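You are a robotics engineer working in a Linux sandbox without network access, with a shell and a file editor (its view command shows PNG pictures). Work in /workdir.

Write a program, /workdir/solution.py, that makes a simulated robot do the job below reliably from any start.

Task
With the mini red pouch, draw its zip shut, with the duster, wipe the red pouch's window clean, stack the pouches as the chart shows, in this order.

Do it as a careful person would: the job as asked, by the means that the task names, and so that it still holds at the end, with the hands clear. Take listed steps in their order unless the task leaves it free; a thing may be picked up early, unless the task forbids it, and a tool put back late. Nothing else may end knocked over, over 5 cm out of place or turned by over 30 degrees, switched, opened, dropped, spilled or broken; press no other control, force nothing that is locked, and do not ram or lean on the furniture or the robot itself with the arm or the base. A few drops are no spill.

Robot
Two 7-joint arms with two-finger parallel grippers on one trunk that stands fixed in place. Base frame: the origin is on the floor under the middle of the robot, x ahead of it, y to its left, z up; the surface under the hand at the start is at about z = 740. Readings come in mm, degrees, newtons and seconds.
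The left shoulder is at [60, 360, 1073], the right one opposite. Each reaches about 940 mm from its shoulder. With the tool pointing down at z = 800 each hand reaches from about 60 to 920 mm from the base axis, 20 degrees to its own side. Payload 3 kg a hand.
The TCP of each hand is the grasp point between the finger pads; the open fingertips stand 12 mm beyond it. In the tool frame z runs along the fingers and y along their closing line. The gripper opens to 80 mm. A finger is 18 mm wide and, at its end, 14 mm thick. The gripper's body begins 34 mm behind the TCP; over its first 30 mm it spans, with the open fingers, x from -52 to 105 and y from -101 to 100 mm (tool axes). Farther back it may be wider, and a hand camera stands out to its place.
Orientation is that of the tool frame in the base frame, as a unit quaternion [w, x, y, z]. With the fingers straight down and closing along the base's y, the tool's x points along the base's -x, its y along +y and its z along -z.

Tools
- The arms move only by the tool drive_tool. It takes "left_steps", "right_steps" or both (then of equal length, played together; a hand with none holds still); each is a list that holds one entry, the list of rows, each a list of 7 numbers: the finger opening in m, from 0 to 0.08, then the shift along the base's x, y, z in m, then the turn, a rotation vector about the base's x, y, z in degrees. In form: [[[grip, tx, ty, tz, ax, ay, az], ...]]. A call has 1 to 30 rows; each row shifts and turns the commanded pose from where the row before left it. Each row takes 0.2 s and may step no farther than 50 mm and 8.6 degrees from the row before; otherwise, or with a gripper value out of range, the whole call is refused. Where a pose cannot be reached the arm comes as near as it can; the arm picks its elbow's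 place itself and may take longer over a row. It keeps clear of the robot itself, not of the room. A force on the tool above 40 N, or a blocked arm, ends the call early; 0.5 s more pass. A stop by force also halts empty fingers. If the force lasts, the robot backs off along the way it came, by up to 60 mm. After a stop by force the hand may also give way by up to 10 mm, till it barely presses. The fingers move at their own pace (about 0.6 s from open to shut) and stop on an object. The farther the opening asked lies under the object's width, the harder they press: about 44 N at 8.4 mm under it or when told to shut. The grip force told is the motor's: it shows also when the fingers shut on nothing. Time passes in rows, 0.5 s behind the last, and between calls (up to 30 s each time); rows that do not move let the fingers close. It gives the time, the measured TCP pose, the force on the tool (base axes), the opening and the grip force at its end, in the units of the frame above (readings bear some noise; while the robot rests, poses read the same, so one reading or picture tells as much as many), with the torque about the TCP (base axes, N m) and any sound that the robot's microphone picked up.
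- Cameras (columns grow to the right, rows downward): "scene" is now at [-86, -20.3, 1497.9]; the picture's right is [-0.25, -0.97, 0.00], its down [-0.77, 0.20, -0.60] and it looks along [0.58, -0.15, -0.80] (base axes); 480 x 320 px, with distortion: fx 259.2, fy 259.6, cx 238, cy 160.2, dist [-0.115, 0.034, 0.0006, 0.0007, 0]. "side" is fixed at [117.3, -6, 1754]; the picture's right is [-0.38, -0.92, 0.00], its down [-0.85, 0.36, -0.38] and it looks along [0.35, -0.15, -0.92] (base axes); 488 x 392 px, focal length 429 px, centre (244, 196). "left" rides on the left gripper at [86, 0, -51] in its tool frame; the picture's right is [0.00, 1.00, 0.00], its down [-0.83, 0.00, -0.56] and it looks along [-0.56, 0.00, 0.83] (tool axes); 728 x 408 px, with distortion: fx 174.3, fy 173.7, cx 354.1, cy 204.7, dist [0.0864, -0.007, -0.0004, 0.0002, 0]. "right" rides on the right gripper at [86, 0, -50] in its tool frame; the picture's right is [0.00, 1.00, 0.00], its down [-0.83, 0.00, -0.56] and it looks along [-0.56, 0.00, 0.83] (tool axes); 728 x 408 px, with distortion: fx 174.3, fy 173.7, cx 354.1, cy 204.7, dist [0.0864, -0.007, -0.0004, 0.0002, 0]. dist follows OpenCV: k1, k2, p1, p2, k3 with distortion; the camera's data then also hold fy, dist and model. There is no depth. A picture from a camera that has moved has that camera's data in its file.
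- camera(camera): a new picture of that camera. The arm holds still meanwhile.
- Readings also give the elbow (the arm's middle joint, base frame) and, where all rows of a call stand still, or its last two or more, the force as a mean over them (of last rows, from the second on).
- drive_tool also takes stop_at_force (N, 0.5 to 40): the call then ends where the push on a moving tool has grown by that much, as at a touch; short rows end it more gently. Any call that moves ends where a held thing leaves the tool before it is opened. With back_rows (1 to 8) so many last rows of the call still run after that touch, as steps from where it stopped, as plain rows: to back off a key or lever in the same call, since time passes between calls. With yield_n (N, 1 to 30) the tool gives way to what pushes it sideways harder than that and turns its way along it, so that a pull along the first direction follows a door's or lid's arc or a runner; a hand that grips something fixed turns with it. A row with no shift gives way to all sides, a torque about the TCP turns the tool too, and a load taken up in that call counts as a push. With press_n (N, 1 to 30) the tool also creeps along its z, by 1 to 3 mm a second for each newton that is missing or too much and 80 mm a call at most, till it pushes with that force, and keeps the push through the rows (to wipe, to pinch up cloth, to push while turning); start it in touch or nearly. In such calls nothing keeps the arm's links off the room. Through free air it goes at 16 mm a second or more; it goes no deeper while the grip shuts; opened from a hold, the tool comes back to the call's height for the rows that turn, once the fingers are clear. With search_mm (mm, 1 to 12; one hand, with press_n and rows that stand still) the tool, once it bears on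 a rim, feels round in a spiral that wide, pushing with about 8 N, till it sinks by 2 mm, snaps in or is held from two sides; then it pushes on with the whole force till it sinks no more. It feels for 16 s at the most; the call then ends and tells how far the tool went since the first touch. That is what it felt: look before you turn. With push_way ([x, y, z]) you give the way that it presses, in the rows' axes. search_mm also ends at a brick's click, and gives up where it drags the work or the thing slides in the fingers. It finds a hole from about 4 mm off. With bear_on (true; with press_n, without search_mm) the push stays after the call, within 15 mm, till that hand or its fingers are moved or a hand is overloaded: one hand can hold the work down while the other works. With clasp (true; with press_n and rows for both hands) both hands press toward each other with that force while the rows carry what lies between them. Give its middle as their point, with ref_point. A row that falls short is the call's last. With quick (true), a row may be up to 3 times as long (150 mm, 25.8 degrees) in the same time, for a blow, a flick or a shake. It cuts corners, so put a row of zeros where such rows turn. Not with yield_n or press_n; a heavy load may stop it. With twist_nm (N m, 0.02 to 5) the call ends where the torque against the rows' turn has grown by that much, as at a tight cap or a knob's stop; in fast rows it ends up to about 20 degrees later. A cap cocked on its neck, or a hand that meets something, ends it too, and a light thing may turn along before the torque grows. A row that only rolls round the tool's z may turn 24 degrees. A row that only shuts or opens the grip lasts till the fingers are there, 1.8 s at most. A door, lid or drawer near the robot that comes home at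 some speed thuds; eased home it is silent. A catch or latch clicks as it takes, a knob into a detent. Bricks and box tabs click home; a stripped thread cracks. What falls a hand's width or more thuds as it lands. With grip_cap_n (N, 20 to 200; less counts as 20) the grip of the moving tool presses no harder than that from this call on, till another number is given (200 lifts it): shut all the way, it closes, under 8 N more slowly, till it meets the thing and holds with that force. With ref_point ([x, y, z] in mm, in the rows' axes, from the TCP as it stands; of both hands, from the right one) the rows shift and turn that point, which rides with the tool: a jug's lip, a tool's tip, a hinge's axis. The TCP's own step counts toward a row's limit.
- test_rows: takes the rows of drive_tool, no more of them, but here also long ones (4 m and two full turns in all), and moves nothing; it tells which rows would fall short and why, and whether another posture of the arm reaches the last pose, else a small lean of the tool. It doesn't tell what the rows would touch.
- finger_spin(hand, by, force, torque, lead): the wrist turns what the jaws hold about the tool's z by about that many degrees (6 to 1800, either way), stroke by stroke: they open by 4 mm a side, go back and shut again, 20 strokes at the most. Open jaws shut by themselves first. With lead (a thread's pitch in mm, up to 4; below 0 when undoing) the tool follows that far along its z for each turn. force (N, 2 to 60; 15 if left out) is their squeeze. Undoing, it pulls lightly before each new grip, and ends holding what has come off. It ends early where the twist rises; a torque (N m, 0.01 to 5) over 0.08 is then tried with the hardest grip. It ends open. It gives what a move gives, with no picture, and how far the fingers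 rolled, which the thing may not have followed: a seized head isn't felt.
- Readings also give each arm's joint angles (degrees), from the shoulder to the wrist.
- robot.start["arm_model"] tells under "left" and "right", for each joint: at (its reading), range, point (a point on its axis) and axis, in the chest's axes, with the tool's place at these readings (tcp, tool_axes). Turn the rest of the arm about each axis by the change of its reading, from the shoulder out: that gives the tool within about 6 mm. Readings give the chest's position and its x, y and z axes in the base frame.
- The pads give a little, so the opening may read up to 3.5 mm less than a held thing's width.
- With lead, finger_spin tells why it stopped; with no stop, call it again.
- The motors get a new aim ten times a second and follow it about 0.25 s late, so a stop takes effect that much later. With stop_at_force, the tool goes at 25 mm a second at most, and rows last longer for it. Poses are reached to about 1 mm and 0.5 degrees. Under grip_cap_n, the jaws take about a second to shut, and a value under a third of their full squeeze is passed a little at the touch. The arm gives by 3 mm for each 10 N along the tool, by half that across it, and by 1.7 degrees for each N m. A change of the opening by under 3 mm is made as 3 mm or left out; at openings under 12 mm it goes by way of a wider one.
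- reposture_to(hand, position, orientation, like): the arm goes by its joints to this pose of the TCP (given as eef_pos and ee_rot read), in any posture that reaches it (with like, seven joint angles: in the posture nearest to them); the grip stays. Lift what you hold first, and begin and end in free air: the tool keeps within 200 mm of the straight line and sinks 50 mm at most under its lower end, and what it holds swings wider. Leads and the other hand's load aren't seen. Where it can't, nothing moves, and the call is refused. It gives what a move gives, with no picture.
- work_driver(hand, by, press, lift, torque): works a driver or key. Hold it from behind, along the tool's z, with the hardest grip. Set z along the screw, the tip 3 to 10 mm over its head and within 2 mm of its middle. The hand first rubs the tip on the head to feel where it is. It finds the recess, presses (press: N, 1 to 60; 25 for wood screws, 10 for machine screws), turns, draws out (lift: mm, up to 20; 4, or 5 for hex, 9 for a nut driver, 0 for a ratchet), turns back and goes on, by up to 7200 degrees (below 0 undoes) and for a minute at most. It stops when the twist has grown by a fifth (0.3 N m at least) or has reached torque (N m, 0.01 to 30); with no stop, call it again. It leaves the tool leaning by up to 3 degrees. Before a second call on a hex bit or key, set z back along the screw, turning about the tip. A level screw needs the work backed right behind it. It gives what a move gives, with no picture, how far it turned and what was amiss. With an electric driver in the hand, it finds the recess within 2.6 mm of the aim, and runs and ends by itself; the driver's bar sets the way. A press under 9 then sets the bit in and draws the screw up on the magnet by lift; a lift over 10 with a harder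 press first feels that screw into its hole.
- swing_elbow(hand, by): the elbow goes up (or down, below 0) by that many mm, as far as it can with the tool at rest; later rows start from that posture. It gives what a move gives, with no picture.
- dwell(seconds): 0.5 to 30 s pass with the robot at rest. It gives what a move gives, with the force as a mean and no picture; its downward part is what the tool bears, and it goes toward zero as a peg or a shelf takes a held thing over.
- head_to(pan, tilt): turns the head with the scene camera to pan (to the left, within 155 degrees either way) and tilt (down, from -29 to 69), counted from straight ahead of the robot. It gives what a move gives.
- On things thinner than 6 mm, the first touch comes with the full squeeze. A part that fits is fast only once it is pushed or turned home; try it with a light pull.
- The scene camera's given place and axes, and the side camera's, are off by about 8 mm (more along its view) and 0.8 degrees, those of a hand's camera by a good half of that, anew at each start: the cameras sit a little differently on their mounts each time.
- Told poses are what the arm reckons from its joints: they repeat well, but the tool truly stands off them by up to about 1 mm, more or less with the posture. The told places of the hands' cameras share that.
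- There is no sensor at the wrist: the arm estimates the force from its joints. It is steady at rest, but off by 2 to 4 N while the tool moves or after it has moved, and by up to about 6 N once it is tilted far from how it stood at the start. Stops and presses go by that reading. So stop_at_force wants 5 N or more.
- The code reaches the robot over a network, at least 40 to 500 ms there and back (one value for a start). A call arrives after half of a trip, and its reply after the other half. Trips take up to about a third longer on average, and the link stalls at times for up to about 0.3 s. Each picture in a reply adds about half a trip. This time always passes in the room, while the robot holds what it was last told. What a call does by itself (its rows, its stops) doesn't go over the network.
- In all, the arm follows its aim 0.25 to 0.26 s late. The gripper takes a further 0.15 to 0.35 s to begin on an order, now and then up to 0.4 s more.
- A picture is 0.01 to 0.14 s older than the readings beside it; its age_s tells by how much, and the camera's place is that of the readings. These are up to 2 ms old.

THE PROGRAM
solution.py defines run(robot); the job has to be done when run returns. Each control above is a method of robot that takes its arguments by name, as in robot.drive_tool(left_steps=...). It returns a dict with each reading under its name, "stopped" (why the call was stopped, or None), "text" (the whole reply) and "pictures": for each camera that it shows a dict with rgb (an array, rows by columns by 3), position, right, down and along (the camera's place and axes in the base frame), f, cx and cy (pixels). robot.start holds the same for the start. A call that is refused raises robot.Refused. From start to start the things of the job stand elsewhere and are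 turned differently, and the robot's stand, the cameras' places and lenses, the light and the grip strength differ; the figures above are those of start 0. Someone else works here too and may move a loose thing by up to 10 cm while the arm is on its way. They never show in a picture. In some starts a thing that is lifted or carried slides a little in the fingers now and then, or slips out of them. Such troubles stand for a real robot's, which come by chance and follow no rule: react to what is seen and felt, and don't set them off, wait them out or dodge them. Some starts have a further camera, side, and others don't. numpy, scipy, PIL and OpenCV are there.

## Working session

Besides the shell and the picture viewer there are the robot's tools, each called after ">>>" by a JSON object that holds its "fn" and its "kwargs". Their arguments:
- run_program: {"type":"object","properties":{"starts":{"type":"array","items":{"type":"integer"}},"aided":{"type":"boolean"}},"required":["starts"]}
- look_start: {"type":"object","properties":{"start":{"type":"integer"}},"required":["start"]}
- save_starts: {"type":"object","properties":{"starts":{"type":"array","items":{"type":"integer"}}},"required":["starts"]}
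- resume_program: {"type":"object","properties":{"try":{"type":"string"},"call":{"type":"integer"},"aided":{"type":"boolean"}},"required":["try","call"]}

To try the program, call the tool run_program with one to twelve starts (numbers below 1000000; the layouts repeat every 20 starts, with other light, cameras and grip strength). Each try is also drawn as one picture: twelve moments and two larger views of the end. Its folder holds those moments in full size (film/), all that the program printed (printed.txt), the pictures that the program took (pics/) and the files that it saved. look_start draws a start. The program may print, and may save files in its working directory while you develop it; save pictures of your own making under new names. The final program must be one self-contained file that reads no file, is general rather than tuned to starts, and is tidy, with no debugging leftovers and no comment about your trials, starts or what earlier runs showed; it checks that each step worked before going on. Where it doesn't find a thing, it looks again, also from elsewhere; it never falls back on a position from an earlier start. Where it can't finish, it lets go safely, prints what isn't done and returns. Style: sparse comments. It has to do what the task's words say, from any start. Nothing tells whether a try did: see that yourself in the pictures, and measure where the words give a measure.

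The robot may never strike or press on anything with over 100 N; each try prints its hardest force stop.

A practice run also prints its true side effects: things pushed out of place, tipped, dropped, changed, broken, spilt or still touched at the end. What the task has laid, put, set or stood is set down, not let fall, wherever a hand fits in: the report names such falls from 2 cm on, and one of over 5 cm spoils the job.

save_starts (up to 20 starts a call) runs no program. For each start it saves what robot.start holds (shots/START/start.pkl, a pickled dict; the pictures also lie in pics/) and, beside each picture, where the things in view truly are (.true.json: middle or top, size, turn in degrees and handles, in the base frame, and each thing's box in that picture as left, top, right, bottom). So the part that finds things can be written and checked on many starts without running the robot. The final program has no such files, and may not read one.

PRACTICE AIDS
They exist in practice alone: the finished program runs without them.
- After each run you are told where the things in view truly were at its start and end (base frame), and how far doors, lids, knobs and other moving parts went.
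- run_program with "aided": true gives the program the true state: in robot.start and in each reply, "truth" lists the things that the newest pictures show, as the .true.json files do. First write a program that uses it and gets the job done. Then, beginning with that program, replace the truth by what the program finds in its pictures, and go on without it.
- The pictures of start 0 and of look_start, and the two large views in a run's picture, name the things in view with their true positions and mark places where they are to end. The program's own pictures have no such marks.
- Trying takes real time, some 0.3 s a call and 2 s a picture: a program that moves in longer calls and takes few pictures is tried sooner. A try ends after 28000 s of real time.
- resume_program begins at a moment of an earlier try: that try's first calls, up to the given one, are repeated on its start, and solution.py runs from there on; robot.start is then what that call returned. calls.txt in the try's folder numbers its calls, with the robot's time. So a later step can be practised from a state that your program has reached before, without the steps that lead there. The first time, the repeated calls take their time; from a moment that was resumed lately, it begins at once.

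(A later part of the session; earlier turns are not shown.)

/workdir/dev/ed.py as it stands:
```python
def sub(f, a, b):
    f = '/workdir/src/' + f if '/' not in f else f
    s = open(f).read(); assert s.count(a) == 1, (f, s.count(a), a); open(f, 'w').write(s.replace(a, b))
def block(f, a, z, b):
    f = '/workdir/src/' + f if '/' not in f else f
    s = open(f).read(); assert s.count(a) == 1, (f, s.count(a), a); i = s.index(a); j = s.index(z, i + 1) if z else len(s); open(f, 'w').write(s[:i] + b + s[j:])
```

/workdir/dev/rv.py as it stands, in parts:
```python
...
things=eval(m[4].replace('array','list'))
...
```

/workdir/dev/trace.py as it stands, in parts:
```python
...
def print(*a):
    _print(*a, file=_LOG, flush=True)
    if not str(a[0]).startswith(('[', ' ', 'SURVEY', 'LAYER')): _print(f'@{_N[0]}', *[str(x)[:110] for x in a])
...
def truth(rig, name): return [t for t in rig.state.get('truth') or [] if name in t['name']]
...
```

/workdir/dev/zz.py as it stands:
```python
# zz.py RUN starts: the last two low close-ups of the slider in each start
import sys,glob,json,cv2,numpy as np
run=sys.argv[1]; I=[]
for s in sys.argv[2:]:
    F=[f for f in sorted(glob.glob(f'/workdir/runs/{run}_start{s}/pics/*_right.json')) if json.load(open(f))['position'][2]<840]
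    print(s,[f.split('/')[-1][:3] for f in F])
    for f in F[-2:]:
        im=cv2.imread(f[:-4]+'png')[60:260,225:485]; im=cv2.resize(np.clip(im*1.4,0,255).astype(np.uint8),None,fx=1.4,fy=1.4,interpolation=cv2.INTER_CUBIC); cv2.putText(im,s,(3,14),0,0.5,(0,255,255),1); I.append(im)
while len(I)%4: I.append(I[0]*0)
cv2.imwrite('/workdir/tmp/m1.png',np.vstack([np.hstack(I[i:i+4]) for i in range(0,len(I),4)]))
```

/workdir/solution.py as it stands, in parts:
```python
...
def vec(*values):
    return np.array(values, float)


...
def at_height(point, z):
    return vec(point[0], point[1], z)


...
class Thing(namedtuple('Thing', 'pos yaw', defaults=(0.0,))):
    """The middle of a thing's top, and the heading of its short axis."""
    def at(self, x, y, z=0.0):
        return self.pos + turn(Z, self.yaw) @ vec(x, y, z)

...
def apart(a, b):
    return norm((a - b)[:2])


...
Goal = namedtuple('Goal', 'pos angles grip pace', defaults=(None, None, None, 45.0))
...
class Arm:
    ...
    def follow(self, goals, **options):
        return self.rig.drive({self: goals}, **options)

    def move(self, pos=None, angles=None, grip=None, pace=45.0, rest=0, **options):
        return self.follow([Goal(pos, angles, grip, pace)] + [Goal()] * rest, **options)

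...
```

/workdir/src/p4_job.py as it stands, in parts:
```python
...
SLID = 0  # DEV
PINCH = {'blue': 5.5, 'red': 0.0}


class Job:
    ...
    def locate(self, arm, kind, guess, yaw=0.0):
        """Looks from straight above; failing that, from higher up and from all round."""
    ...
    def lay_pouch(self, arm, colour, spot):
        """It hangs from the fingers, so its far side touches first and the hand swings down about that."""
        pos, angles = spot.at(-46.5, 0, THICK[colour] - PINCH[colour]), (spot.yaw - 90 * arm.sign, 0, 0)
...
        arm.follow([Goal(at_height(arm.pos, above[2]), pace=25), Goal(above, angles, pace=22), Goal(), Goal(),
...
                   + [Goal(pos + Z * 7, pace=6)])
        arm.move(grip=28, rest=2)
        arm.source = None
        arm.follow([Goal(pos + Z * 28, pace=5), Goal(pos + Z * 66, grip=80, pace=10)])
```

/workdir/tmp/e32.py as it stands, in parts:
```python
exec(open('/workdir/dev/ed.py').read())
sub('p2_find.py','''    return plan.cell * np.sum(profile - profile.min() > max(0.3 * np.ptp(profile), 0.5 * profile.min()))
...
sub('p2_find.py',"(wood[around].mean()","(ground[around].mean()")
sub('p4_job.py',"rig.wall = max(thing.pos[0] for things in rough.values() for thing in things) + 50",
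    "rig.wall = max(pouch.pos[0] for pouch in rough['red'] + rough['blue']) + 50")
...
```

>>> {"fn": "run_program", "kwargs": {"starts": [81,82,83,84,85,86,87,88,89,90,91,92]}}

```text
start 81: the program ran to its end; ended at 541 s after 266 calls; force stops 0; side effects: none; picture: runs/055_start81/film.png
truly, at the start (base frame, mm): mini red pouch middle [417.0, -92.0, 768.0]; duster middle [420.0, -320.0, 751.0], its own corners [[469.0, -372.0, 750.0], [470.0, -268.0, 750.0], [371.0, -268.0, 750.0], [370.0, -372.0, 750.0]], 100% lying open; packing card middle [575.0, -344.0, 804.0], turned 0.0 degrees; packing card middle [575.0, -380.0, 804.0], turned 0.0 degrees; packing card middle [575.0, -416.0, 804.0], turned 0.0 degrees; packing card middle [575.0, -452.0, 804.0], turned 0.0 degrees; mini blue pouch middle [430.0, 178.0, 761.0]; mini blue pouch middle [595.0, 203.0, 761.0]; mini blue pouch middle [595.0, 16.0, 761.0]; white stacking plate middle [646.0, -189.0, 753.0], turned 94.0 degrees; pouch batch board middle [505.0, -90.0, 755.0], turned -90.0 degrees
truly, at the end (base frame, mm): mini red pouch middle [642.0, -181.0, 854.0]; duster middle [420.0, -331.0, 756.0], its own corners [[476.0, -344.0, 750.0], [458.0, -305.0, 752.0], [361.0, -310.0, 750.0], [400.0, -357.0, 750.0]], 59% lying open; packing card middle [646.0, -179.0, 834.0], turned 93.0 degrees; packing card middle [645.0, -183.0, 783.0], turned 94.0 degrees; packing card middle [644.0, -187.0, 758.0], turned 94.0 degrees; packing card middle [646.0, -182.0, 808.0], turned 94.0 degrees; mini blue pouch middle [645.0, -187.0, 821.0]; mini blue pouch middle [649.0, -193.0, 796.0]; mini blue pouch middle [649.0, -188.0, 771.0]; white stacking plate middle [647.0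, -189.0, 753.0], turned 94.0 degrees; door lever middle [772.0, 561.0, 1021.0], turned to -0.0 degrees (shut 0.0, open 40.0); door middle [772.0, 850.0, 999.0], turned to 0.0 degrees (shut 0.0, open 100.0)
truly, parts that move: door turns from 0 (shut) to 100 (open) degrees: 0 at the start, 0 to 0 on the way, 0 at the end; door lever turns from 0 (shut) to 40 (open) degrees: -0 at the start, -0 to -0 on the way, -0 at the end

start 82: the program ran to its end; ended at 604 s after 270 calls; force stops 0; side effects: none; picture: runs/055_start82/film.png
truly, at the start (base frame, mm): mini red pouch middle [517.0, -142.0, 768.0]; duster middle [520.0, -370.0, 751.0], its own corners [[569.0, -422.0, 750.0], [570.0, -318.0, 750.0], [471.0, -318.0, 750.0], [470.0, -422.0, 750.0]], 100% lying open; packing card middle [675.0, -394.0, 804.0], turned 0.0 degrees; packing card middle [675.0, -430.0, 804.0], turned 0.0 degrees; packing card middle [675.0, -466.0, 804.0], turned 0.0 degrees; packing card middle [675.0, -502.0, 804.0], turned 0.0 degrees; mini blue pouch middle [530.0, 128.0, 761.0]; mini blue pouch middle [695.0, 153.0, 761.0]; mini blue pouch middle [695.0, -34.0, 761.0]; white stacking plate middle [690.0, -245.0, 753.0], turned -90.0 degrees; pouch batch board middle [605.0, -140.0, 755.0], turned -90.0 degrees
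truly, at the end (base frame, mm): mini red pouch middle [684.0, -241.0, 853.0]; duster middle [525.0, -359.0, 758.0], its own corners [[572.0, -369.0, 750.0], [573.0, -342.0, 750.0], [485.0, -317.0, 750.0], [507.0, -372.0, 750.0]], 48% lying open; packing card middle [687.0, -239.0, 833.0], turned 89.0 degrees; packing card middle [690.0, -238.0, 807.0], turned 89.0 degrees; packing card middle [693.0, -239.0, 783.0], turned 90.0 degrees; packing card middle [690.0, -241.0, 758.0], turned 90.0 degrees; mini blue pouch middle [688.0, -241.0, 821.0]; mini blue pouch middle [690.0, -243.0, 795.0]; mini blue pouch middle [696.0, -245.0, 771.0]; white stacking plate middle [690.0, -245.0, 753.0], turned -90.0 degrees
truly, parts that move: door lever turns from 0 (shut) to 40 (open) degrees: -0 at the start, -0 to -0 on the way, -0 at the end

start 83: the program ran to its end; ended at 543 s after 254 calls; force stops 0; side effects: none; picture: runs/055_start83/film.png
truly, at the start (base frame, mm): mini red pouch middle [417.0, -192.0, 768.0]; duster middle [420.0, -420.0, 751.0], its own corners [[469.0, -472.0, 750.0], [470.0, -367.0, 750.0], [371.0, -368.0, 750.0], [370.0, -472.0, 750.0]], 100% lying open; packing card middle [575.0, -444.0, 804.0], turned 0.0 degrees; packing card middle [575.0, -480.0, 804.0], turned 0.0 degrees; packing card middle [575.0, -516.0, 804.0], turned 0.0 degrees; packing card middle [575.0, -552.0, 804.0], turned 0.0 degrees; mini blue pouch middle [430.0, 78.0, 761.0]; mini blue pouch middle [595.0, 103.0, 761.0]; mini blue pouch middle [595.0, -84.0, 761.0]; white stacking plate middle [602.0, -316.0, 753.0], turned -164.0 degrees; pouch batch board middle [505.0, -190.0, 755.0], turned -90.0 degrees
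truly, at the end (base frame, mm): mini red pouch middle [602.0, -312.0, 855.0]; duster middle [422.0, -407.0, 759.0], its own corners [[459.0, -452.0, 750.0], [460.0, -391.0, 750.0], [428.0, -363.0, 762.0], [366.0, -433.0, 762.0]], 58% lying open; packing card middle [602.0, -316.0, 834.0], turned 15.0 degrees; packing card middle [607.0, -318.0, 809.0], turned 15.0 degrees; packing card middle [605.0, -319.0, 783.0], turned 17.0 degrees; packing card middle [605.0, -315.0, 758.0], turned 16.0 degrees; mini blue pouch middle [600.0, -316.0, 822.0]; mini blue pouch middle [600.0, -320.0, 796.0]; mini blue pouch middle [601.0, -321.0, 771.0]; white stacking plate middle [603.0, -318.0, 753.0], turned -164.0 degrees; door lever middle [772.0, 462.0, 1021.0], turned to -0.0 degrees (shut 0.0, open 40.0); door middle [772.0, 750.0, 999.0], turned to 0.0 degrees (shut 0.0, open 100.0)
truly, parts that move: door lever turns from 0 (shut) to 40 (open) degrees: -0 at the start, -0 to -0 on the way, -0 at the end; door turns from 0 (shut) to 100 (open) degrees: 0 at the start, 0 to 0 on the way, 0 at the end

start 84: the program ran to its end; ended at 649 s after 268 calls; force stops 0; side effects: none; picture: runs/055_start84/film.png
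truly, at the start (base frame, mm): mini red pouch middle [567.0, -92.0, 768.0]; duster middle [570.0, -320.0, 751.0], its own corners [[619.0, -372.0, 750.0], [620.0, -268.0, 750.0], [521.0, -268.0, 750.0], [520.0, -372.0, 750.0]], 100% lying open; packing card middle [725.0, -344.0, 804.0], turned 0.0 degrees; packing card middle [725.0, -380.0, 804.0], turned 0.0 degrees; packing card middle [725.0, -416.0, 804.0], turned 0.0 degrees; packing card middle [725.0, -452.0, 804.0], turned 0.0 degrees; mini blue pouch middle [580.0, 178.0, 761.0]; mini blue pouch middle [745.0, 203.0, 761.0]; mini blue pouch middle [745.0, 16.0, 761.0]; white stacking plate middle [740.0, -195.0, 753.0], turned -90.0 degrees; pouch batch board middle [655.0, -90.0, 755.0], turned -90.0 degrees
truly, at the end (base frame, mm): mini red pouch middle [735.0, -189.0, 853.0]; duster middle [571.0, -324.0, 756.0], its own corners [[621.0, -352.0, 750.0], [590.0, -283.0, 750.0], [565.0, -290.0, 756.0], [527.0, -366.0, 750.0]], 64% lying open; packing card middle [746.0, -185.0, 833.0], turned 82.0 degrees; packing card middle [741.0, -189.0, 783.0], turned 89.0 degrees; packing card middle [739.0, -192.0, 758.0], turned 89.0 degrees; packing card middle [739.0, -191.0, 808.0], turned 90.0 degrees; mini blue pouch middle [745.0, -186.0, 821.0]; mini blue pouch middle [739.0, -193.0, 796.0]; mini blue pouch middle [743.0, -193.0, 771.0]; white stacking plate middle [740.0, -195.0, 753.0], turned -90.0 degrees
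truly, parts that move: door lever turns from 0 (shut) to 40 (open) degrees: -0 at the start, -0 to -0 on the way, -0 at the end

start 85: the program ran to its end; ended at 581 s after 260 calls; force stops 0; side effects: none; picture: runs/055_start85/film.png
truly, at the start (base frame, mm): mini red pouch middle [467.0, -42.0, 768.0]; duster middle [470.0, -270.0, 751.0], its own corners [[519.0, -322.0, 750.0], [520.0, -218.0, 750.0], [421.0, -218.0, 750.0], [420.0, -322.0, 750.0]], 100% lying open; packing card middle [625.0, -294.0, 804.0], turned 0.0 degrees; packing card middle [625.0, -330.0, 804.0], turned 0.0 degrees; packing card middle [625.0, -366.0, 804.0], turned 0.0 degrees; packing card middle [625.0, -402.0, 804.0], turned 0.0 degrees; mini blue pouch middle [480.0, 228.0, 761.0]; mini blue pouch middle [645.0, 253.0, 761.0]; mini blue pouch middle [645.0, 66.0, 761.0]; white stacking plate middle [640.0, -145.0, 753.0], turned -90.0 degrees; pouch batch board middle [555.0, -40.0, 755.0], turned -90.0 degrees
truly, at the end (base frame, mm): mini red pouch middle [635.0, -139.0, 854.0]; duster middle [470.0, -265.0, 756.0], its own corners [[517.0, -304.0, 751.0], [494.0, -266.0, 750.0], [442.0, -214.0, 752.0], [425.0, -312.0, 750.0]], 71% lying open; packing card middle [637.0, -137.0, 834.0], turned 90.0 degrees; packing card middle [642.0, -142.0, 783.0], turned 89.0 degrees; packing card middle [641.0, -142.0, 758.0], turned 89.0 degrees; packing card middle [639.0, -144.0, 808.0], turned 90.0 degrees; mini blue pouch middle [636.0, -144.0, 821.0]; mini blue pouch middle [642.0, -147.0, 796.0]; mini blue pouch middle [644.0, -145.0, 771.0]; white stacking plate middle [640.0, -145.0, 753.0], turned -90.0 degrees; door lever middle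 [822.0, 611.0, 1021.0], turned to -0.0 degrees (shut 0.0, open 40.0)
truly, parts that move: door lever turns from 0 (shut) to 40 (open) degrees: -0 at the start, -0 to -0 on the way, -0 at the end

start 86: the program ran to its end; ended at 608 s after 274 calls; force stops 0; side effects: none; picture: runs/055_start86/film.png
truly, at the start (base frame, mm): mini red pouch middle [467.0, -42.0, 768.0]; duster middle [470.0, -270.0, 751.0], its own corners [[519.0, -322.0, 750.0], [520.0, -218.0, 750.0], [421.0, -218.0, 750.0], [420.0, -322.0, 750.0]], 100% lying open; packing card middle [625.0, -294.0, 804.0], turned 0.0 degrees; packing card middle [625.0, -330.0, 804.0], turned 0.0 degrees; packing card middle [625.0, -366.0, 804.0], turned 0.0 degrees; packing card middle [625.0, -402.0, 804.0], turned 0.0 degrees; mini blue pouch middle [480.0, 228.0, 761.0]; mini blue pouch middle [645.0, 253.0, 761.0]; mini blue pouch middle [645.0, 66.0, 761.0]; white stacking plate middle [668.0, -141.0, 753.0], turned -102.0 degrees; pouch batch board middle [555.0, -40.0, 755.0], turned -90.0 degrees
truly, at the end (base frame, mm): mini red pouch middle [666.0, -139.0, 853.0]; duster middle [473.0, -282.0, 758.0], its own corners [[512.0, -322.0, 757.0], [519.0, -253.0, 750.0], [430.0, -260.0, 755.0], [450.0, -314.0, 750.0]], 58% lying open; packing card middle [684.0, -139.0, 833.0], turned 71.0 degrees; packing card middle [668.0, -135.0, 782.0], turned 79.0 degrees; packing card middle [669.0, -138.0, 758.0], turned 78.0 degrees; packing card middle [672.0, -142.0, 808.0], turned 77.0 degrees; mini blue pouch middle [685.0, -143.0, 820.0]; mini blue pouch middle [668.0, -141.0, 795.0]; mini blue pouch middle [673.0, -140.0, 771.0]; white stacking plate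 middle [669.0, -141.0, 753.0], turned -102.0 degrees; door lever middle [822.0, 611.0, 1021.0], turned to -0.0 degrees (shut 0.0, open 40.0)
truly, parts that move: door lever turns from 0 (shut) to 40 (open) degrees: -0 at the start, -0 to -0 on the way, -0 at the end

start 87: the program ran to its end; ended at 560 s after 244 calls; force stops 0; side effects: none; picture: runs/055_start87/film.png
truly, at the start (base frame, mm): mini red pouch middle [467.0, -142.0, 768.0]; duster middle [470.0, -370.0, 751.0], its own corners [[519.0, -422.0, 750.0], [520.0, -318.0, 750.0], [421.0, -318.0, 750.0], [420.0, -422.0, 750.0]], 100% lying open; packing card middle [625.0, -394.0, 804.0], turned 0.0 degrees; packing card middle [625.0, -430.0, 804.0], turned 0.0 degrees; packing card middle [625.0, -466.0, 804.0], turned 0.0 degrees; packing card middle [625.0, -502.0, 804.0], turned 0.0 degrees; mini blue pouch middle [480.0, 128.0, 761.0]; mini blue pouch middle [645.0, 153.0, 761.0]; mini blue pouch middle [645.0, -34.0, 761.0]; white stacking plate middle [628.0, -239.0, 753.0], turned -81.0 degrees; pouch batch board middle [555.0, -140.0, 755.0], turned -90.0 degrees
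truly, at the end (base frame, mm): mini red pouch middle [626.0, -239.0, 854.0]; duster middle [474.0, -376.0, 756.0], its own corners [[517.0, -409.0, 754.0], [520.0, -381.0, 750.0], [450.0, -341.0, 750.0], [419.0, -397.0, 750.0]], 54% lying open; packing card middle [631.0, -238.0, 833.0], turned 99.0 degrees; packing card middle [639.0, -236.0, 783.0], turned 98.0 degrees; packing card middle [631.0, -237.0, 758.0], turned 100.0 degrees; packing card middle [636.0, -238.0, 808.0], turned 98.0 degrees; mini blue pouch middle [630.0, -239.0, 821.0]; mini blue pouch middle [635.0, -240.0, 796.0]; mini blue pouch middle [640.0, -246.0, 771.0]; white stacking plate middle [630.0, -239.0, 753.0], turned -80.0 degrees; door lever middle [822.0, 511.0, 1021.0], turned to -0.0 degrees (shut 0.0, open 40.0)
truly, parts that move: door lever turns from 0 (shut) to 40 (open) degrees: -0 at the start, -0 to -0 on the way, -0 at the end

start 88: the program ran to its end; ended at 512 s after 242 calls; force stops 0; side effects: none; picture: runs/055_start88/film.png
truly, at the start (base frame, mm): mini red pouch middle [367.0, -92.0, 768.0]; duster middle [370.0, -320.0, 751.0], its own corners [[419.0, -372.0, 750.0], [420.0, -267.0, 750.0], [321.0, -268.0, 750.0], [320.0, -372.0, 750.0]], 100% lying open; packing card middle [525.0, -344.0, 804.0], turned 0.0 degrees; packing card middle [525.0, -380.0, 804.0], turned 0.0 degrees; packing card middle [525.0, -416.0, 804.0], turned 0.0 degrees; packing card middle [525.0, -452.0, 804.0], turned 0.0 degrees; mini blue pouch middle [380.0, 178.0, 761.0]; mini blue pouch middle [545.0, 203.0, 761.0]; mini blue pouch middle [545.0, 16.0, 761.0]; white stacking plate middle [556.0, -199.0, 753.0], turned 45.0 degrees;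 pouch batch board middle [455.0, -90.0, 755.0], turned -90.0 degrees
truly, at the end (base frame, mm): mini red pouch middle [554.0, -192.0, 854.0]; duster middle [372.0, -323.0, 756.0], its own corners [[427.0, -357.0, 750.0], [404.0, -270.0, 751.0], [313.0, -304.0, 751.0], [340.0, -355.0, 768.0]], 75% lying open; packing card middle [557.0, -194.0, 833.0], turned 45.0 degrees; packing card middle [560.0, -197.0, 783.0], turned 45.0 degrees; packing card middle [552.0, -192.0, 758.0], turned 45.0 degrees; packing card middle [558.0, -194.0, 808.0], turned 45.0 degrees; mini blue pouch middle [555.0, -194.0, 821.0]; mini blue pouch middle [555.0, -196.0, 796.0]; mini blue pouch middle [557.0, -199.0, 770.0]; white stacking plate middle [557.0, -199.0, 753.0], turned 45.0 degrees; door lever middle [722.0, 562.0, 1021.0], turned to -0.0 degrees (shut 0.0, open 40.0); door middle [722.0, 850.0, 999.0], turned to 0.0 degrees (shut 0.0, open 100.0)
truly, parts that move: door turns from 0 (shut) to 100 (open) degrees: 0 at the start, 0 to 0 on the way, 0 at the end; door lever turns from 0 (shut) to 40 (open) degrees: -0 at the start, -0 to -0 on the way, -0 at the end

start 89: the program ran to its end; ended at 589 s after 286 calls; force stops 0; side effects: none; picture: runs/055_start89/film.png
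truly, at the start (base frame, mm): mini red pouch middle [567.0, -42.0, 768.0]; duster middle [570.0, -270.0, 751.0], its own corners [[619.0, -322.0, 750.0], [620.0, -218.0, 750.0], [521.0, -218.0, 750.0], [520.0, -322.0, 750.0]], 100% lying open; packing card middle [725.0, -294.0, 804.0], turned 0.0 degrees; packing card middle [725.0, -330.0, 804.0], turned 0.0 degrees; packing card middle [725.0, -366.0, 804.0], turned 0.0 degrees; packing card middle [725.0, -402.0, 804.0], turned 0.0 degrees; mini blue pouch middle [580.0, 228.0, 761.0]; mini blue pouch middle [745.0, 253.0, 761.0]; mini blue pouch middle [745.0, 66.0, 761.0]; white stacking plate middle [740.0, -145.0, 753.0], turned -90.0 degrees; pouch batch board middle [655.0, -40.0, 755.0], turned -90.0 degrees
truly, at the end (base frame, mm): mini red pouch middle [736.0, -140.0, 853.0]; duster middle [575.0, -270.0, 758.0], its own corners [[615.0, -304.0, 753.0], [619.0, -234.0, 750.0], [551.0, -272.0, 750.0], [551.0, -317.0, 751.0]], 57% lying open; packing card middle [737.0, -140.0, 833.0], turned 90.0 degrees; packing card middle [746.0, -142.0, 782.0], turned 90.0 degrees; packing card middle [740.0, -142.0, 758.0], turned 90.0 degrees; packing card middle [741.0, -143.0, 807.0], turned 89.0 degrees; mini blue pouch middle [742.0, -142.0, 820.0]; mini blue pouch middle [742.0, -144.0, 795.0]; mini blue pouch middle [748.0, -145.0, 771.0]; white stacking plate middle [740.0, -145.0, 753.0], turned -90.0 degrees
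truly, parts that move: door lever turns from 0 (shut) to 40 (open) degrees: -0 at the start, -0 to -0 on the way, -0 at the end

start 90: the program ran to its end; ended at 603 s after 268 calls; force stops 0; side effects: none; picture: runs/055_start90/film.png
truly, at the start (base frame, mm): mini red pouch middle [517.0, -92.0, 768.0]; duster middle [520.0, -320.0, 751.0], its own corners [[569.0, -372.0, 750.0], [570.0, -268.0, 750.0], [471.0, -268.0, 750.0], [470.0, -372.0, 750.0]], 100% lying open; packing card middle [675.0, -344.0, 804.0], turned 0.0 degrees; packing card middle [675.0, -380.0, 804.0], turned 0.0 degrees; packing card middle [675.0, -416.0, 804.0], turned 0.0 degrees; packing card middle [675.0, -452.0, 804.0], turned 0.0 degrees; mini blue pouch middle [530.0, 178.0, 761.0]; mini blue pouch middle [695.0, 203.0, 761.0]; mini blue pouch middle [695.0, 16.0, 761.0]; white stacking plate middle [690.0, -195.0, 753.0], turned -90.0 degrees; pouch batch board middle [605.0, -90.0, 755.0], turned -90.0 degrees
truly, at the end (base frame, mm): mini red pouch middle [684.0, -191.0, 853.0]; duster middle [524.0, -332.0, 756.0], its own corners [[557.0, -371.0, 754.0], [570.0, -291.0, 750.0], [483.0, -315.0, 751.0], [493.0, -379.0, 750.0]], 63% lying open; packing card middle [687.0, -190.0, 833.0], turned 90.0 degrees; packing card middle [691.0, -191.0, 782.0], turned 90.0 degrees; packing card middle [688.0, -193.0, 807.0], turned 90.0 degrees; packing card middle [686.0, -192.0, 758.0], turned 90.0 degrees; mini blue pouch middle [692.0, -195.0, 820.0]; mini blue pouch middle [687.0, -195.0, 795.0]; mini blue pouch middle [694.0, -194.0, 771.0]; white stacking plate middle [690.0, -195.0, 753.0], turned -90.0 degrees
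truly, parts that move: door lever turns from 0 (shut) to 40 (open) degrees: -0 at the start, -0 to -0 on the way, -0 at the end

start 91: the program ran to its end; ended at 600 s after 251 calls; force stops 0; side effects: none; picture: runs/055_start91/film.png
truly, at the start (base frame, mm): mini red pouch middle [517.0, -192.0, 768.0]; duster middle [520.0, -420.0, 751.0], its own corners [[569.0, -472.0, 750.0], [570.0, -367.0, 750.0], [471.0, -368.0, 750.0], [470.0, -472.0, 750.0]], 100% lying open; packing card middle [675.0, -443.0, 804.0], turned 0.0 degrees; packing card middle [675.0, -479.0, 804.0], turned 0.0 degrees; packing card middle [675.0, -515.0, 804.0], turned 0.0 degrees; packing card middle [675.0, -551.0, 804.0], turned 0.0 degrees; mini blue pouch middle [530.0, 78.0, 761.0]; mini blue pouch middle [695.0, 103.0, 761.0]; mini blue pouch middle [695.0, -84.0, 761.0]; white stacking plate middle [690.0, -295.0, 753.0], turned -90.0 degrees; pouch batch board middle [605.0, -190.0, 755.0], turned -90.0 degrees
truly, at the end (base frame, mm): mini red pouch middle [686.0, -293.0, 854.0]; duster middle [524.0, -429.0, 759.0], its own corners [[576.0, -438.0, 750.0], [542.0, -380.0, 750.0], [496.0, -430.0, 750.0], [496.0, -472.0, 750.0]], 50% lying open; packing card middle [689.0, -295.0, 833.0], turned 90.0 degrees; packing card middle [690.0, -291.0, 808.0], turned 90.0 degrees; packing card middle [689.0, -291.0, 758.0], turned 90.0 degrees; packing card middle [692.0, -287.0, 782.0], turned 90.0 degrees; mini blue pouch middle [688.0, -295.0, 821.0]; mini blue pouch middle [688.0, -294.0, 796.0]; mini blue pouch middle [693.0, -292.0, 771.0]; white stacking plate middle [691.0, -295.0, 753.0], turned -90.0 degrees
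truly, parts that move: door lever turns from 0 (shut) to 40 (open) degrees: -0 at the start, -0 to -0 on the way, -0 at the end

start 92: the program ran to its end; ended at 530 s after 249 calls; force stops 0; side effects: none; picture: runs/055_start92/film.png
truly, at the start (base frame, mm): mini red pouch middle [467.0, -142.0, 768.0]; duster middle [470.0, -370.0, 751.0], its own corners [[519.0, -422.0, 750.0], [520.0, -317.0, 750.0], [421.0, -318.0, 750.0], [420.0, -422.0, 750.0]], 100% lying open; packing card middle [625.0, -393.0, 804.0], turned 0.0 degrees; packing card middle [625.0, -429.0, 804.0], turned 0.0 degrees; packing card middle [625.0, -465.0, 804.0], turned 0.0 degrees; packing card middle [625.0, -501.0, 804.0], turned 0.0 degrees; mini blue pouch middle [480.0, 128.0, 761.0]; mini blue pouch middle [645.0, 153.0, 761.0]; mini blue pouch middle [645.0, -34.0, 761.0]; white stacking plate middle [680.0, -268.0, 753.0], turned 93.0 degrees; pouch batch board middle [555.0, -140.0, 755.0], turned -90.0 degrees
truly, at the end (base frame, mm): mini red pouch middle [675.0, -263.0, 853.0]; duster middle [477.0, -393.0, 757.0], its own corners [[527.0, -410.0, 750.0], [525.0, -391.0, 750.0], [464.0, -369.0, 750.0], [441.0, -421.0, 750.0]], 55% lying open; packing card middle [685.0, -262.0, 831.0], turned 90.0 degrees; packing card middle [684.0, -263.0, 782.0], turned 91.0 degrees; packing card middle [675.0, -266.0, 758.0], turned 91.0 degrees; packing card middle [678.0, -262.0, 808.0], turned 91.0 degrees; mini blue pouch middle [694.0, -265.0, 819.0]; mini blue pouch middle [679.0, -266.0, 795.0]; mini blue pouch middle [685.0, -268.0, 771.0]; white stacking plate middle [681.0, -268.0, 753.0], turned 92.0 degrees; door lever middle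 [822.0, 512.0, 1021.0], turned to -0.0 degrees (shut 0.0, open 40.0)
truly, parts that move: door lever turns from 0 (shut) to 40 (open) degrees: -0 at the start, -0 to -0 on the way, -0 at the end
```

```bash
cd /workdir; python dev/zz.py 055 81 82 83 84 85 86 87 88 89 90 91 92 | tr '\n' ' '; python - <<'E'
import cv2
im=cv2.imread('/workdir/tmp/m1.png'); cv2.imwrite('/workdir/tmp/m1.png',cv2.resize(im,None,fx=.75,fy=.75,interpolation=cv2.INTER_AREA))
E
for d in 048_start63 048_start67 043_start34; do echo; n=$(grep -n "take_pouch" runs/$d/trace.txt | tail -1 | cut -d: -f1); sed -n "$n,\$p" runs/$d/trace.txt | head -19 | sed -E 's/ q=\[.*\]//; s/t=[0-9.]+ r=[0-9]+ //; s/ e=.*o=/ o=/; s/build_stack.add_layer.//; s/ +T (mini|packing)/  /' | cut -c1-130; done
```

```text
81 ['063', '066'] 82 ['065', '068'] 83 ['066', '068'] 84 ['068', '070'] 85 ['065', '068'] 86 ['065', '067'] 87 ['065', '067'] 88 ['065', '068'] 89 ['063', '066'] 90 ['066', '068'] 91 ['068', '070'] 92 ['064', '067'] 
[246] take_pouch r [ 401.1 -160.8  934.4] a=[82  0  0] o=2.9 g=23.1
   red pouch [405, -163, 880]   937.0 [[372, -231], [423, -242], [441, -98], [389, -87]]
[247] lay_pouch r [ 607.  -318.7  958.4] a=[17  0  0] o=2.9 g=22.8
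   red pouch [607, -324, 904]   960.0 [[531, -320], [541, -371], [681, -333], [670, -279]]
[248] lay_pouch r [ 592.1 -268.4  881.2] a=[17  0  0] o=2.9 g=23.2
   red pouch [602, -303, 856]   884.0 [[523, -277], [545, -366], [680, -328], [655, -241]]
   card [614, -322, 833] 9.0 5  
   blue pouch [610, -320, 821]   834.0 [[537, -284], [563, -387], [688, -356], [676, -266]]
[249] lay_pouch r [ 592.  -268.5  881.3] a=[17  0  0] o=27.7 g=0.1
   red pouch [606, -310, 854]   873.0 [[524, -287], [549, -374], [684, -335], [643, -233]]
   card [614, -320, 833] 9.0 3  
[250] lay_pouch r [ 591.3 -269.   940.7] a=[17  0  0] o=80.0 g=0.1
[251] add_layer.locate.swing r [ 634.7 -309.6 1006.3] a=[0 0 0] o=80.0 g=0.0
[252] pic right locate
    >> find red [ 604.6 -310.9  874.4] yaw -73.8 q=0.67 (guess [ 605.  -312.9  874.4] -73)
LAYER red [-2.   0.2] -0.5
[253] let_go.rise r [ 634.8 -308.9 1050.8] a=[0 0 0] o=80.0 g=0.0
[254] let_go r [ 634.3 -348.8 1141.4] a=[0 0 0] o=80.0 g=0.1
[255] let_go.park.swing r [ 420.2 -580.1 1019.9] a=[0 0 0] o=80.0 g=0.0

[264] take_pouch r [454.2 -89.2 934.6] a=[82  0  0] o=2.8 g=17.9
   red pouch [458, -92, 880]   936.0 [[425, -160], [477, -171], [494, -27], [442, -16]]
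[265] lay_pouch r [ 635.2 -236.5  958.7] a=[99  0  0] o=2.8 g=17.6
   red pouch [640, -238, 904]   960.0 [[601, -171], [629, -313], [681, -307], [653, -165]]
[266] lay_pouch r [ 582.7 -244.4  881.9] a=[99  0  0] o=2.9 g=18.0
   red pouch [619, -239, 854]   883.0 [[563, -180], [585, -315], [674, -302], [652, -164]]
   card [627, -237, 832] 99.0 6  
   card [630, -236, 807] 98.0 4  
   blue pouch [637, -237, 819]   834.0 [[582, -173], [603, -311], [693, -299], [671, -159]]
[267] lay_pouch r [ 582.8 -244.8  881.3] a=[99  0  0] o=27.9 g=0.1
   red pouch [626, -238, 853]   874.0 [[571, -176], [591, -315], [681, -303], [661, -163]]
   card [629, -237, 832] 99.0 5  
   blue pouch [639, -237, 820]   834.0 [[584, -173], [605, -311], [694, -299], [673, -159]]
[268] lay_pouch r [ 582.3 -245.   940.8] a=[99  0  0] o=79.8 g=0.0
[269] add_layer.locate.swing r [ 674.4 -236.1 1001.5] a=[0 0 0] o=79.8 g=0.1
[270] pic right locate
    >> find red [ 627.2 -239.5  874.7] yaw 7.6 q=0.64 (guess [ 628.7 -237.5  874.7] 9)
LAYER red [-1.8 -1.7] -1.5
[271] let_go.rise r [ 674.7 -236.5 1046.5] a=[0 0 0] o=79.8 g=0.0

[166] take_pouch r [ 389.  -189.7  935.5] a=[98  0  0] o=2.9 g=18.0
   red pouch [400, -193, 883]   940.0 [[361, -120], [377, -264], [438, -262], [423, -118]]
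[167] lay_pouch r [ 593.1 -305.1  959.7] a=[90  0  0] o=2.9 g=17.7
   red pouch [603, -309, 907]   964.0 [[570, -377], [632, -384], [637, -239], [575, -233]]
[168] lay_pouch r [ 528.6 -304.8  882.3] a=[90  0  0] o=2.9 g=18.3
   red pouch [565, -308, 857]   884.0 [[522, -235], [515, -373], [626, -368], [613, -239]]
   card [573, -306, 834] 90.0 2  
[169] lay_pouch r [ 528.5 -304.8  881.4] a=[90  0  0] o=27.9 g=0.1
   red pouch [577, -306, 853]   871.0 [[531, -235], [532, -376], [631, -366], [621, -234]]
   card [579, -304, 783] 89.0 0  
   card [574, -307, 834] 88.0 1  
   card [575, -307, 808] 89.0 2  
[170] lay_pouch r [ 528.4 -304.7  940. ] a=[90  0  0] o=80.0 g=0.0
[171] add_layer.locate.swing r [ 625.8 -302.2  990.9] a=[0 0 0] o=80.0 g=0.1
[172] pic right locate
    >> find red [ 575.5 -306.4  874.4] yaw 0.5 q=0.74 (guess [ 575.2 -304.9  874.4] -0)
LAYER red [ 0.4 -1.5] 1.0
[173] main.let_go.rise r [ 626.1 -302.3 1036.4] a=[0 0 0] o=80.0 g=0.2
[174] main.let_go r [ 625.3 -342.5 1127. ] a=[0 0 0] o=80.0 g=0.1
```

View /workdir/tmp/m1.png

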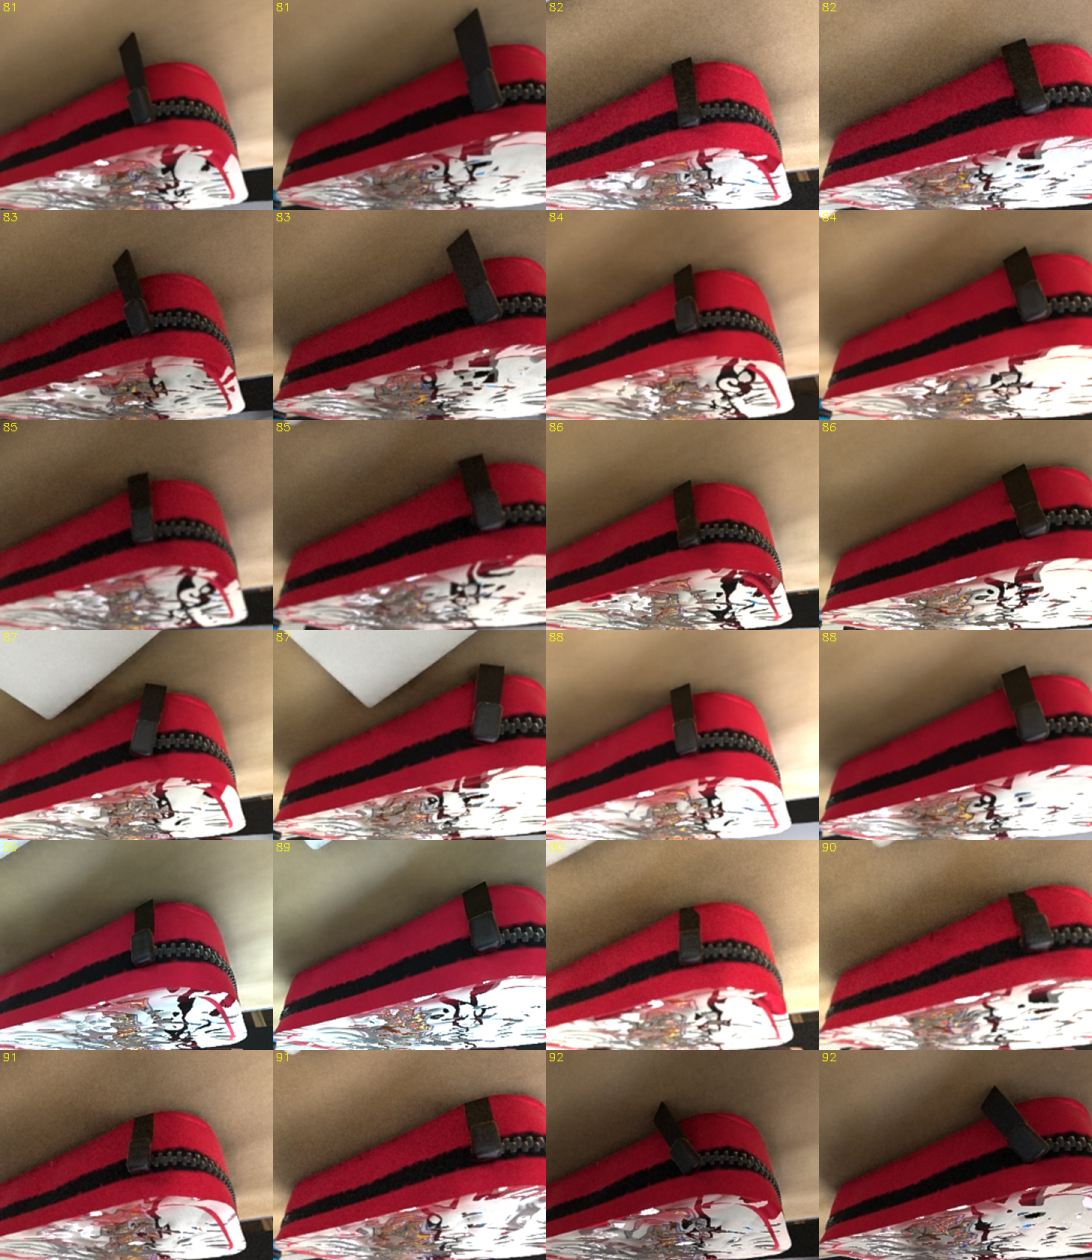

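```bash
cd /workdir && cat > tmp/e.py <<'E'
exec(open('dev/ed.py').read())
sub('p4_job.py',"PINCH = {'blue': 5.5, 'red': 0.0}\n","""PINCH = {'blue': 5.5, 'red': 0.0}
ARC = {'blue': ((2, 100), (-16, 90), (-32, 74), (-41, 58)), 'red': ((24, 108), (-4, 98), (-27, 79), (-41, 58))}
""")
block('p4_job.py',"        above = at_height(spot.at(2, 0)","        arm.move(grip=28, rest=2)\n        arm.source = None",'''        near = spot.at(ARC[colour][0][0], 0, 120)
        above = at_height(near, max(arm.pos[2], near[2] + 20))
        arm.follow([Goal(at_height(arm.pos, above[2]), pace=25), Goal(above, angles, pace=22), Goal(), Goal(),
                    Goal(near, pace=15)])
        arm.follow([Goal(spot.at(x, 0, z), pace=8) for x, z in ARC[colour]] + [Goal(pos + Z * 7, pace=6)])
''')
E
python tmp/e.py; grep -E "find (card|red)" runs/048_start67/trace.txt | tail -3
cat > tmp/b.py <<'E'
def main(job):
    arm=job.right; rig=job.rig; rig.gains={c:np.ones(3) for c in ('left','right','scene')}
    spot=Thing(vec(628.7,-237.5,838.7),9.)
    def show(tag):
        arm.move(rest=4)
        print(tag,*[f"{n[0]}{[int(c) for c in t['centre']]}{t.get('tilt','')}" for n in ('card','blue','red') for t in truth(rig,n) if apart(vec(*t['centre']),spot.pos)<60 and t['centre'][2]>800])
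    show('before')
    for k in range(4):
        job.lay_pouch(arm,'red',spot)
        job.things['red'][0]=job.locate(arm,'red',Thing(spot.pos+Z*36,9.),90.0); show('laid')
        if k<3:
            p=job.things['red'][0]; pos=p.at(-44.5,0,0)
            arm.follow([Goal(pos + Z * 80, (p.yaw+90,0,0), 34, 25), Goal(pos + Z * 30, pace=20), Goal(pos-Z*4, pace=8)])
            arm.move(grip=0, rest=3, grip_cap_n=20)
            arm.follow([Goal(spot.at(x,0,z),pace=8) for x,z in ((-35,62),(-20,82),(0,100),(24,112),(24,140))]); show('lifted')
E
python dev/rv.py 048_start67 264 tmp/b.py && tail -3 solution.py | cut -c1-80
```

```text
    >> find card [ 627.7 -235.9  838.7] yaw 8.9 q=0.72 (guess [ 628.  -237.8  838.7] 9)
    >> find red [478.5 -93.1 785.2] yaw -8.2 q=0.90 (guess [478.1 -92.  785.2] -8)
    >> find red [ 627.2 -239.5  874.7] yaw 7.6 q=0.64 (guess [ 628.7 -237.5  874.7] 9)
    job.things = {k: [Thing(vec(*p)) for p in v] for k, v in {'red': [[478.5, -9
    try: main(job)
    except Trouble as e: print('END', e)
```

>>> {"fn": "resume_program", "kwargs": {"try": "048_start67", "call": 264, "aided": true}}

```text
start 67: the program ran to its end; ended at 626 s after 43 calls; force stops 0; side effects: none; picture: runs/056_start67/film.png
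truly, at the start (base frame, mm): mini red pouch middle [467.0, -142.0, 768.0]; duster middle [470.0, -370.0, 751.0], its own corners [[519.0, -422.0, 750.0], [520.0, -317.0, 750.0], [421.0, -318.0, 750.0], [420.0, -422.0, 750.0]], 100% lying open; packing card middle [625.0, -393.0, 804.0], turned 0.0 degrees; packing card middle [625.0, -429.0, 804.0], turned 0.0 degrees; packing card middle [625.0, -465.0, 804.0], turned 0.0 degrees; packing card middle [625.0, -501.0, 804.0], turned 0.0 degrees; mini blue pouch middle [480.0, 128.0, 761.0]; mini blue pouch middle [645.0, 153.0, 761.0]; mini blue pouch middle [645.0, -34.0, 761.0]; white stacking plate middle [628.0, -239.0, 753.0], turned -80.0 degrees; pouch batch board middle [555.0, -140.0, 755.0], turned -90.0 degrees
truly, at the end (base frame, mm): mini red pouch middle [626.0, -237.0, 857.0]; duster middle [471.0, -367.0, 757.0], its own corners [[527.0, -373.0, 750.0], [500.0, -322.0, 750.0], [409.0, -359.0, 750.0], [462.0, -388.0, 751.0]], 55% lying open; packing card middle [632.0, -232.0, 835.0], turned 96.0 degrees; packing card middle [633.0, -236.0, 783.0], turned 99.0 degrees; packing card middle [627.0, -239.0, 758.0], turned 99.0 degrees; packing card middle [629.0, -235.0, 807.0], turned 98.0 degrees; mini blue pouch middle [642.0, -235.0, 820.0]; mini blue pouch middle [630.0, -238.0, 795.0]; mini blue pouch middle [635.0, -240.0, 771.0]; white stacking plate middle [631.0, -241.0, 753.0], turned -80.0 degrees; pouch batch board middle [555.0, -140.0, 755.0], turned -90.0 degrees; door lever middle [822.0, 512.0, 1021.0], turned to -0.0 degrees (shut 0.0, open 40.0)
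truly, parts that move: door lever turns from 0 (shut) to 40 (open) degrees: -0 at the start, -0 to -0 on the way, -0 at the end
@3 before c[627, -238, 835]5 c[629, -237, 809]6 b[637, -238, 822]
@10 laid c[628, -235, 834]6 c[629, -236, 807]4 b[640, -236, 820] r[626, -238, 854]
@14 lifted c[630, -235, 837]8 c[629, -236, 808]5 b[640, -235, 821] r[657, -234, 924]
@21 laid c[629, -235, 834]6 c[630, -236, 807]4 b[640, -236, 820] r[625, -237, 855]
@25 lifted c[630, -234, 836]8 c[630, -236, 808]5 b[641, -235, 821] r[658, -234, 924]
@32 laid c[631, -233, 835]10 c[630, -236, 807]4 b[641, -235, 820] r[626, -237, 857]
@36 lifted c[632, -233, 837]9 c[630, -235, 809]6 b[642, -235, 821] r[657, -234, 924]
@43 laid c[632, -232, 835]9 c[629, -235, 807]4 b[642, -235, 820] r[626, -237, 857]
```

```bash
cd /workdir && cp tmp/solution_055.py solution.py && wc solution.py && diff -r src tmp/src055; cat build.sh; ls runs | tail -30
```

```text
 1169  6493 53415 solution.py
diff -r src/p4_job.py tmp/src055/p4_job.py
9d8
< ARC = {'blue': ((2, 100), (-16, 90), (-32, 74), (-41, 58)), 'red': ((24, 108), (-4, 98), (-27, 79), (-41, 58))}
540,541c539
<         near = spot.at(ARC[colour][0][0], 0, 120)
<         above = at_height(near, max(arm.pos[2], near[2] + 20))
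---
>         above = at_height(spot.at(2, 0), max(arm.pos[2], spot.pos[2] + 140))
543,544c541,543
<                     Goal(near, pace=15)])
<         arm.follow([Goal(spot.at(x, 0, z), pace=8) for x, z in ARC[colour]] + [Goal(pos + Z * 7, pace=6)])
---
>                     Goal(spot.at(2, 0, 120), pace=15)])
>         arm.follow([Goal(spot.at(x, 0, z), pace=8) for x, z in ((2, 100), (-16, 90), (-32, 74), (-41, 58))]
>                    + [Goal(pos + Z * 7, pace=6)])
#!/bin/bash
# build.sh [main]: with a main file a traced build, else the clean one
cd /workdir
if [ -n "$1" ]; then cat src/p1_base.py src/p2_find.py src/p3_arm.py dev/trace.py src/p4_job.py $1 > solution.py
else cat src/p1_base.py src/p2_find.py src/p3_arm.py src/p4_job.py src/p5_run.py | grep -v "# DEV" > solution.py; fi
python -c "import ast;ast.parse(open('/workdir/solution.py').read())"
050_start64
051_start64
052_start64
053_start71
053_start72
053_start73
053_start74
053_start75
053_start76
053_start77
053_start78
053_start79
053_start80
054_start61
054_start63
054_start65
054_start69
055_start81
055_start82
055_start83
055_start84
055_start85
055_start86
055_start87
055_start88
055_start89
055_start90
055_start91
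055_start92
056_start67
```

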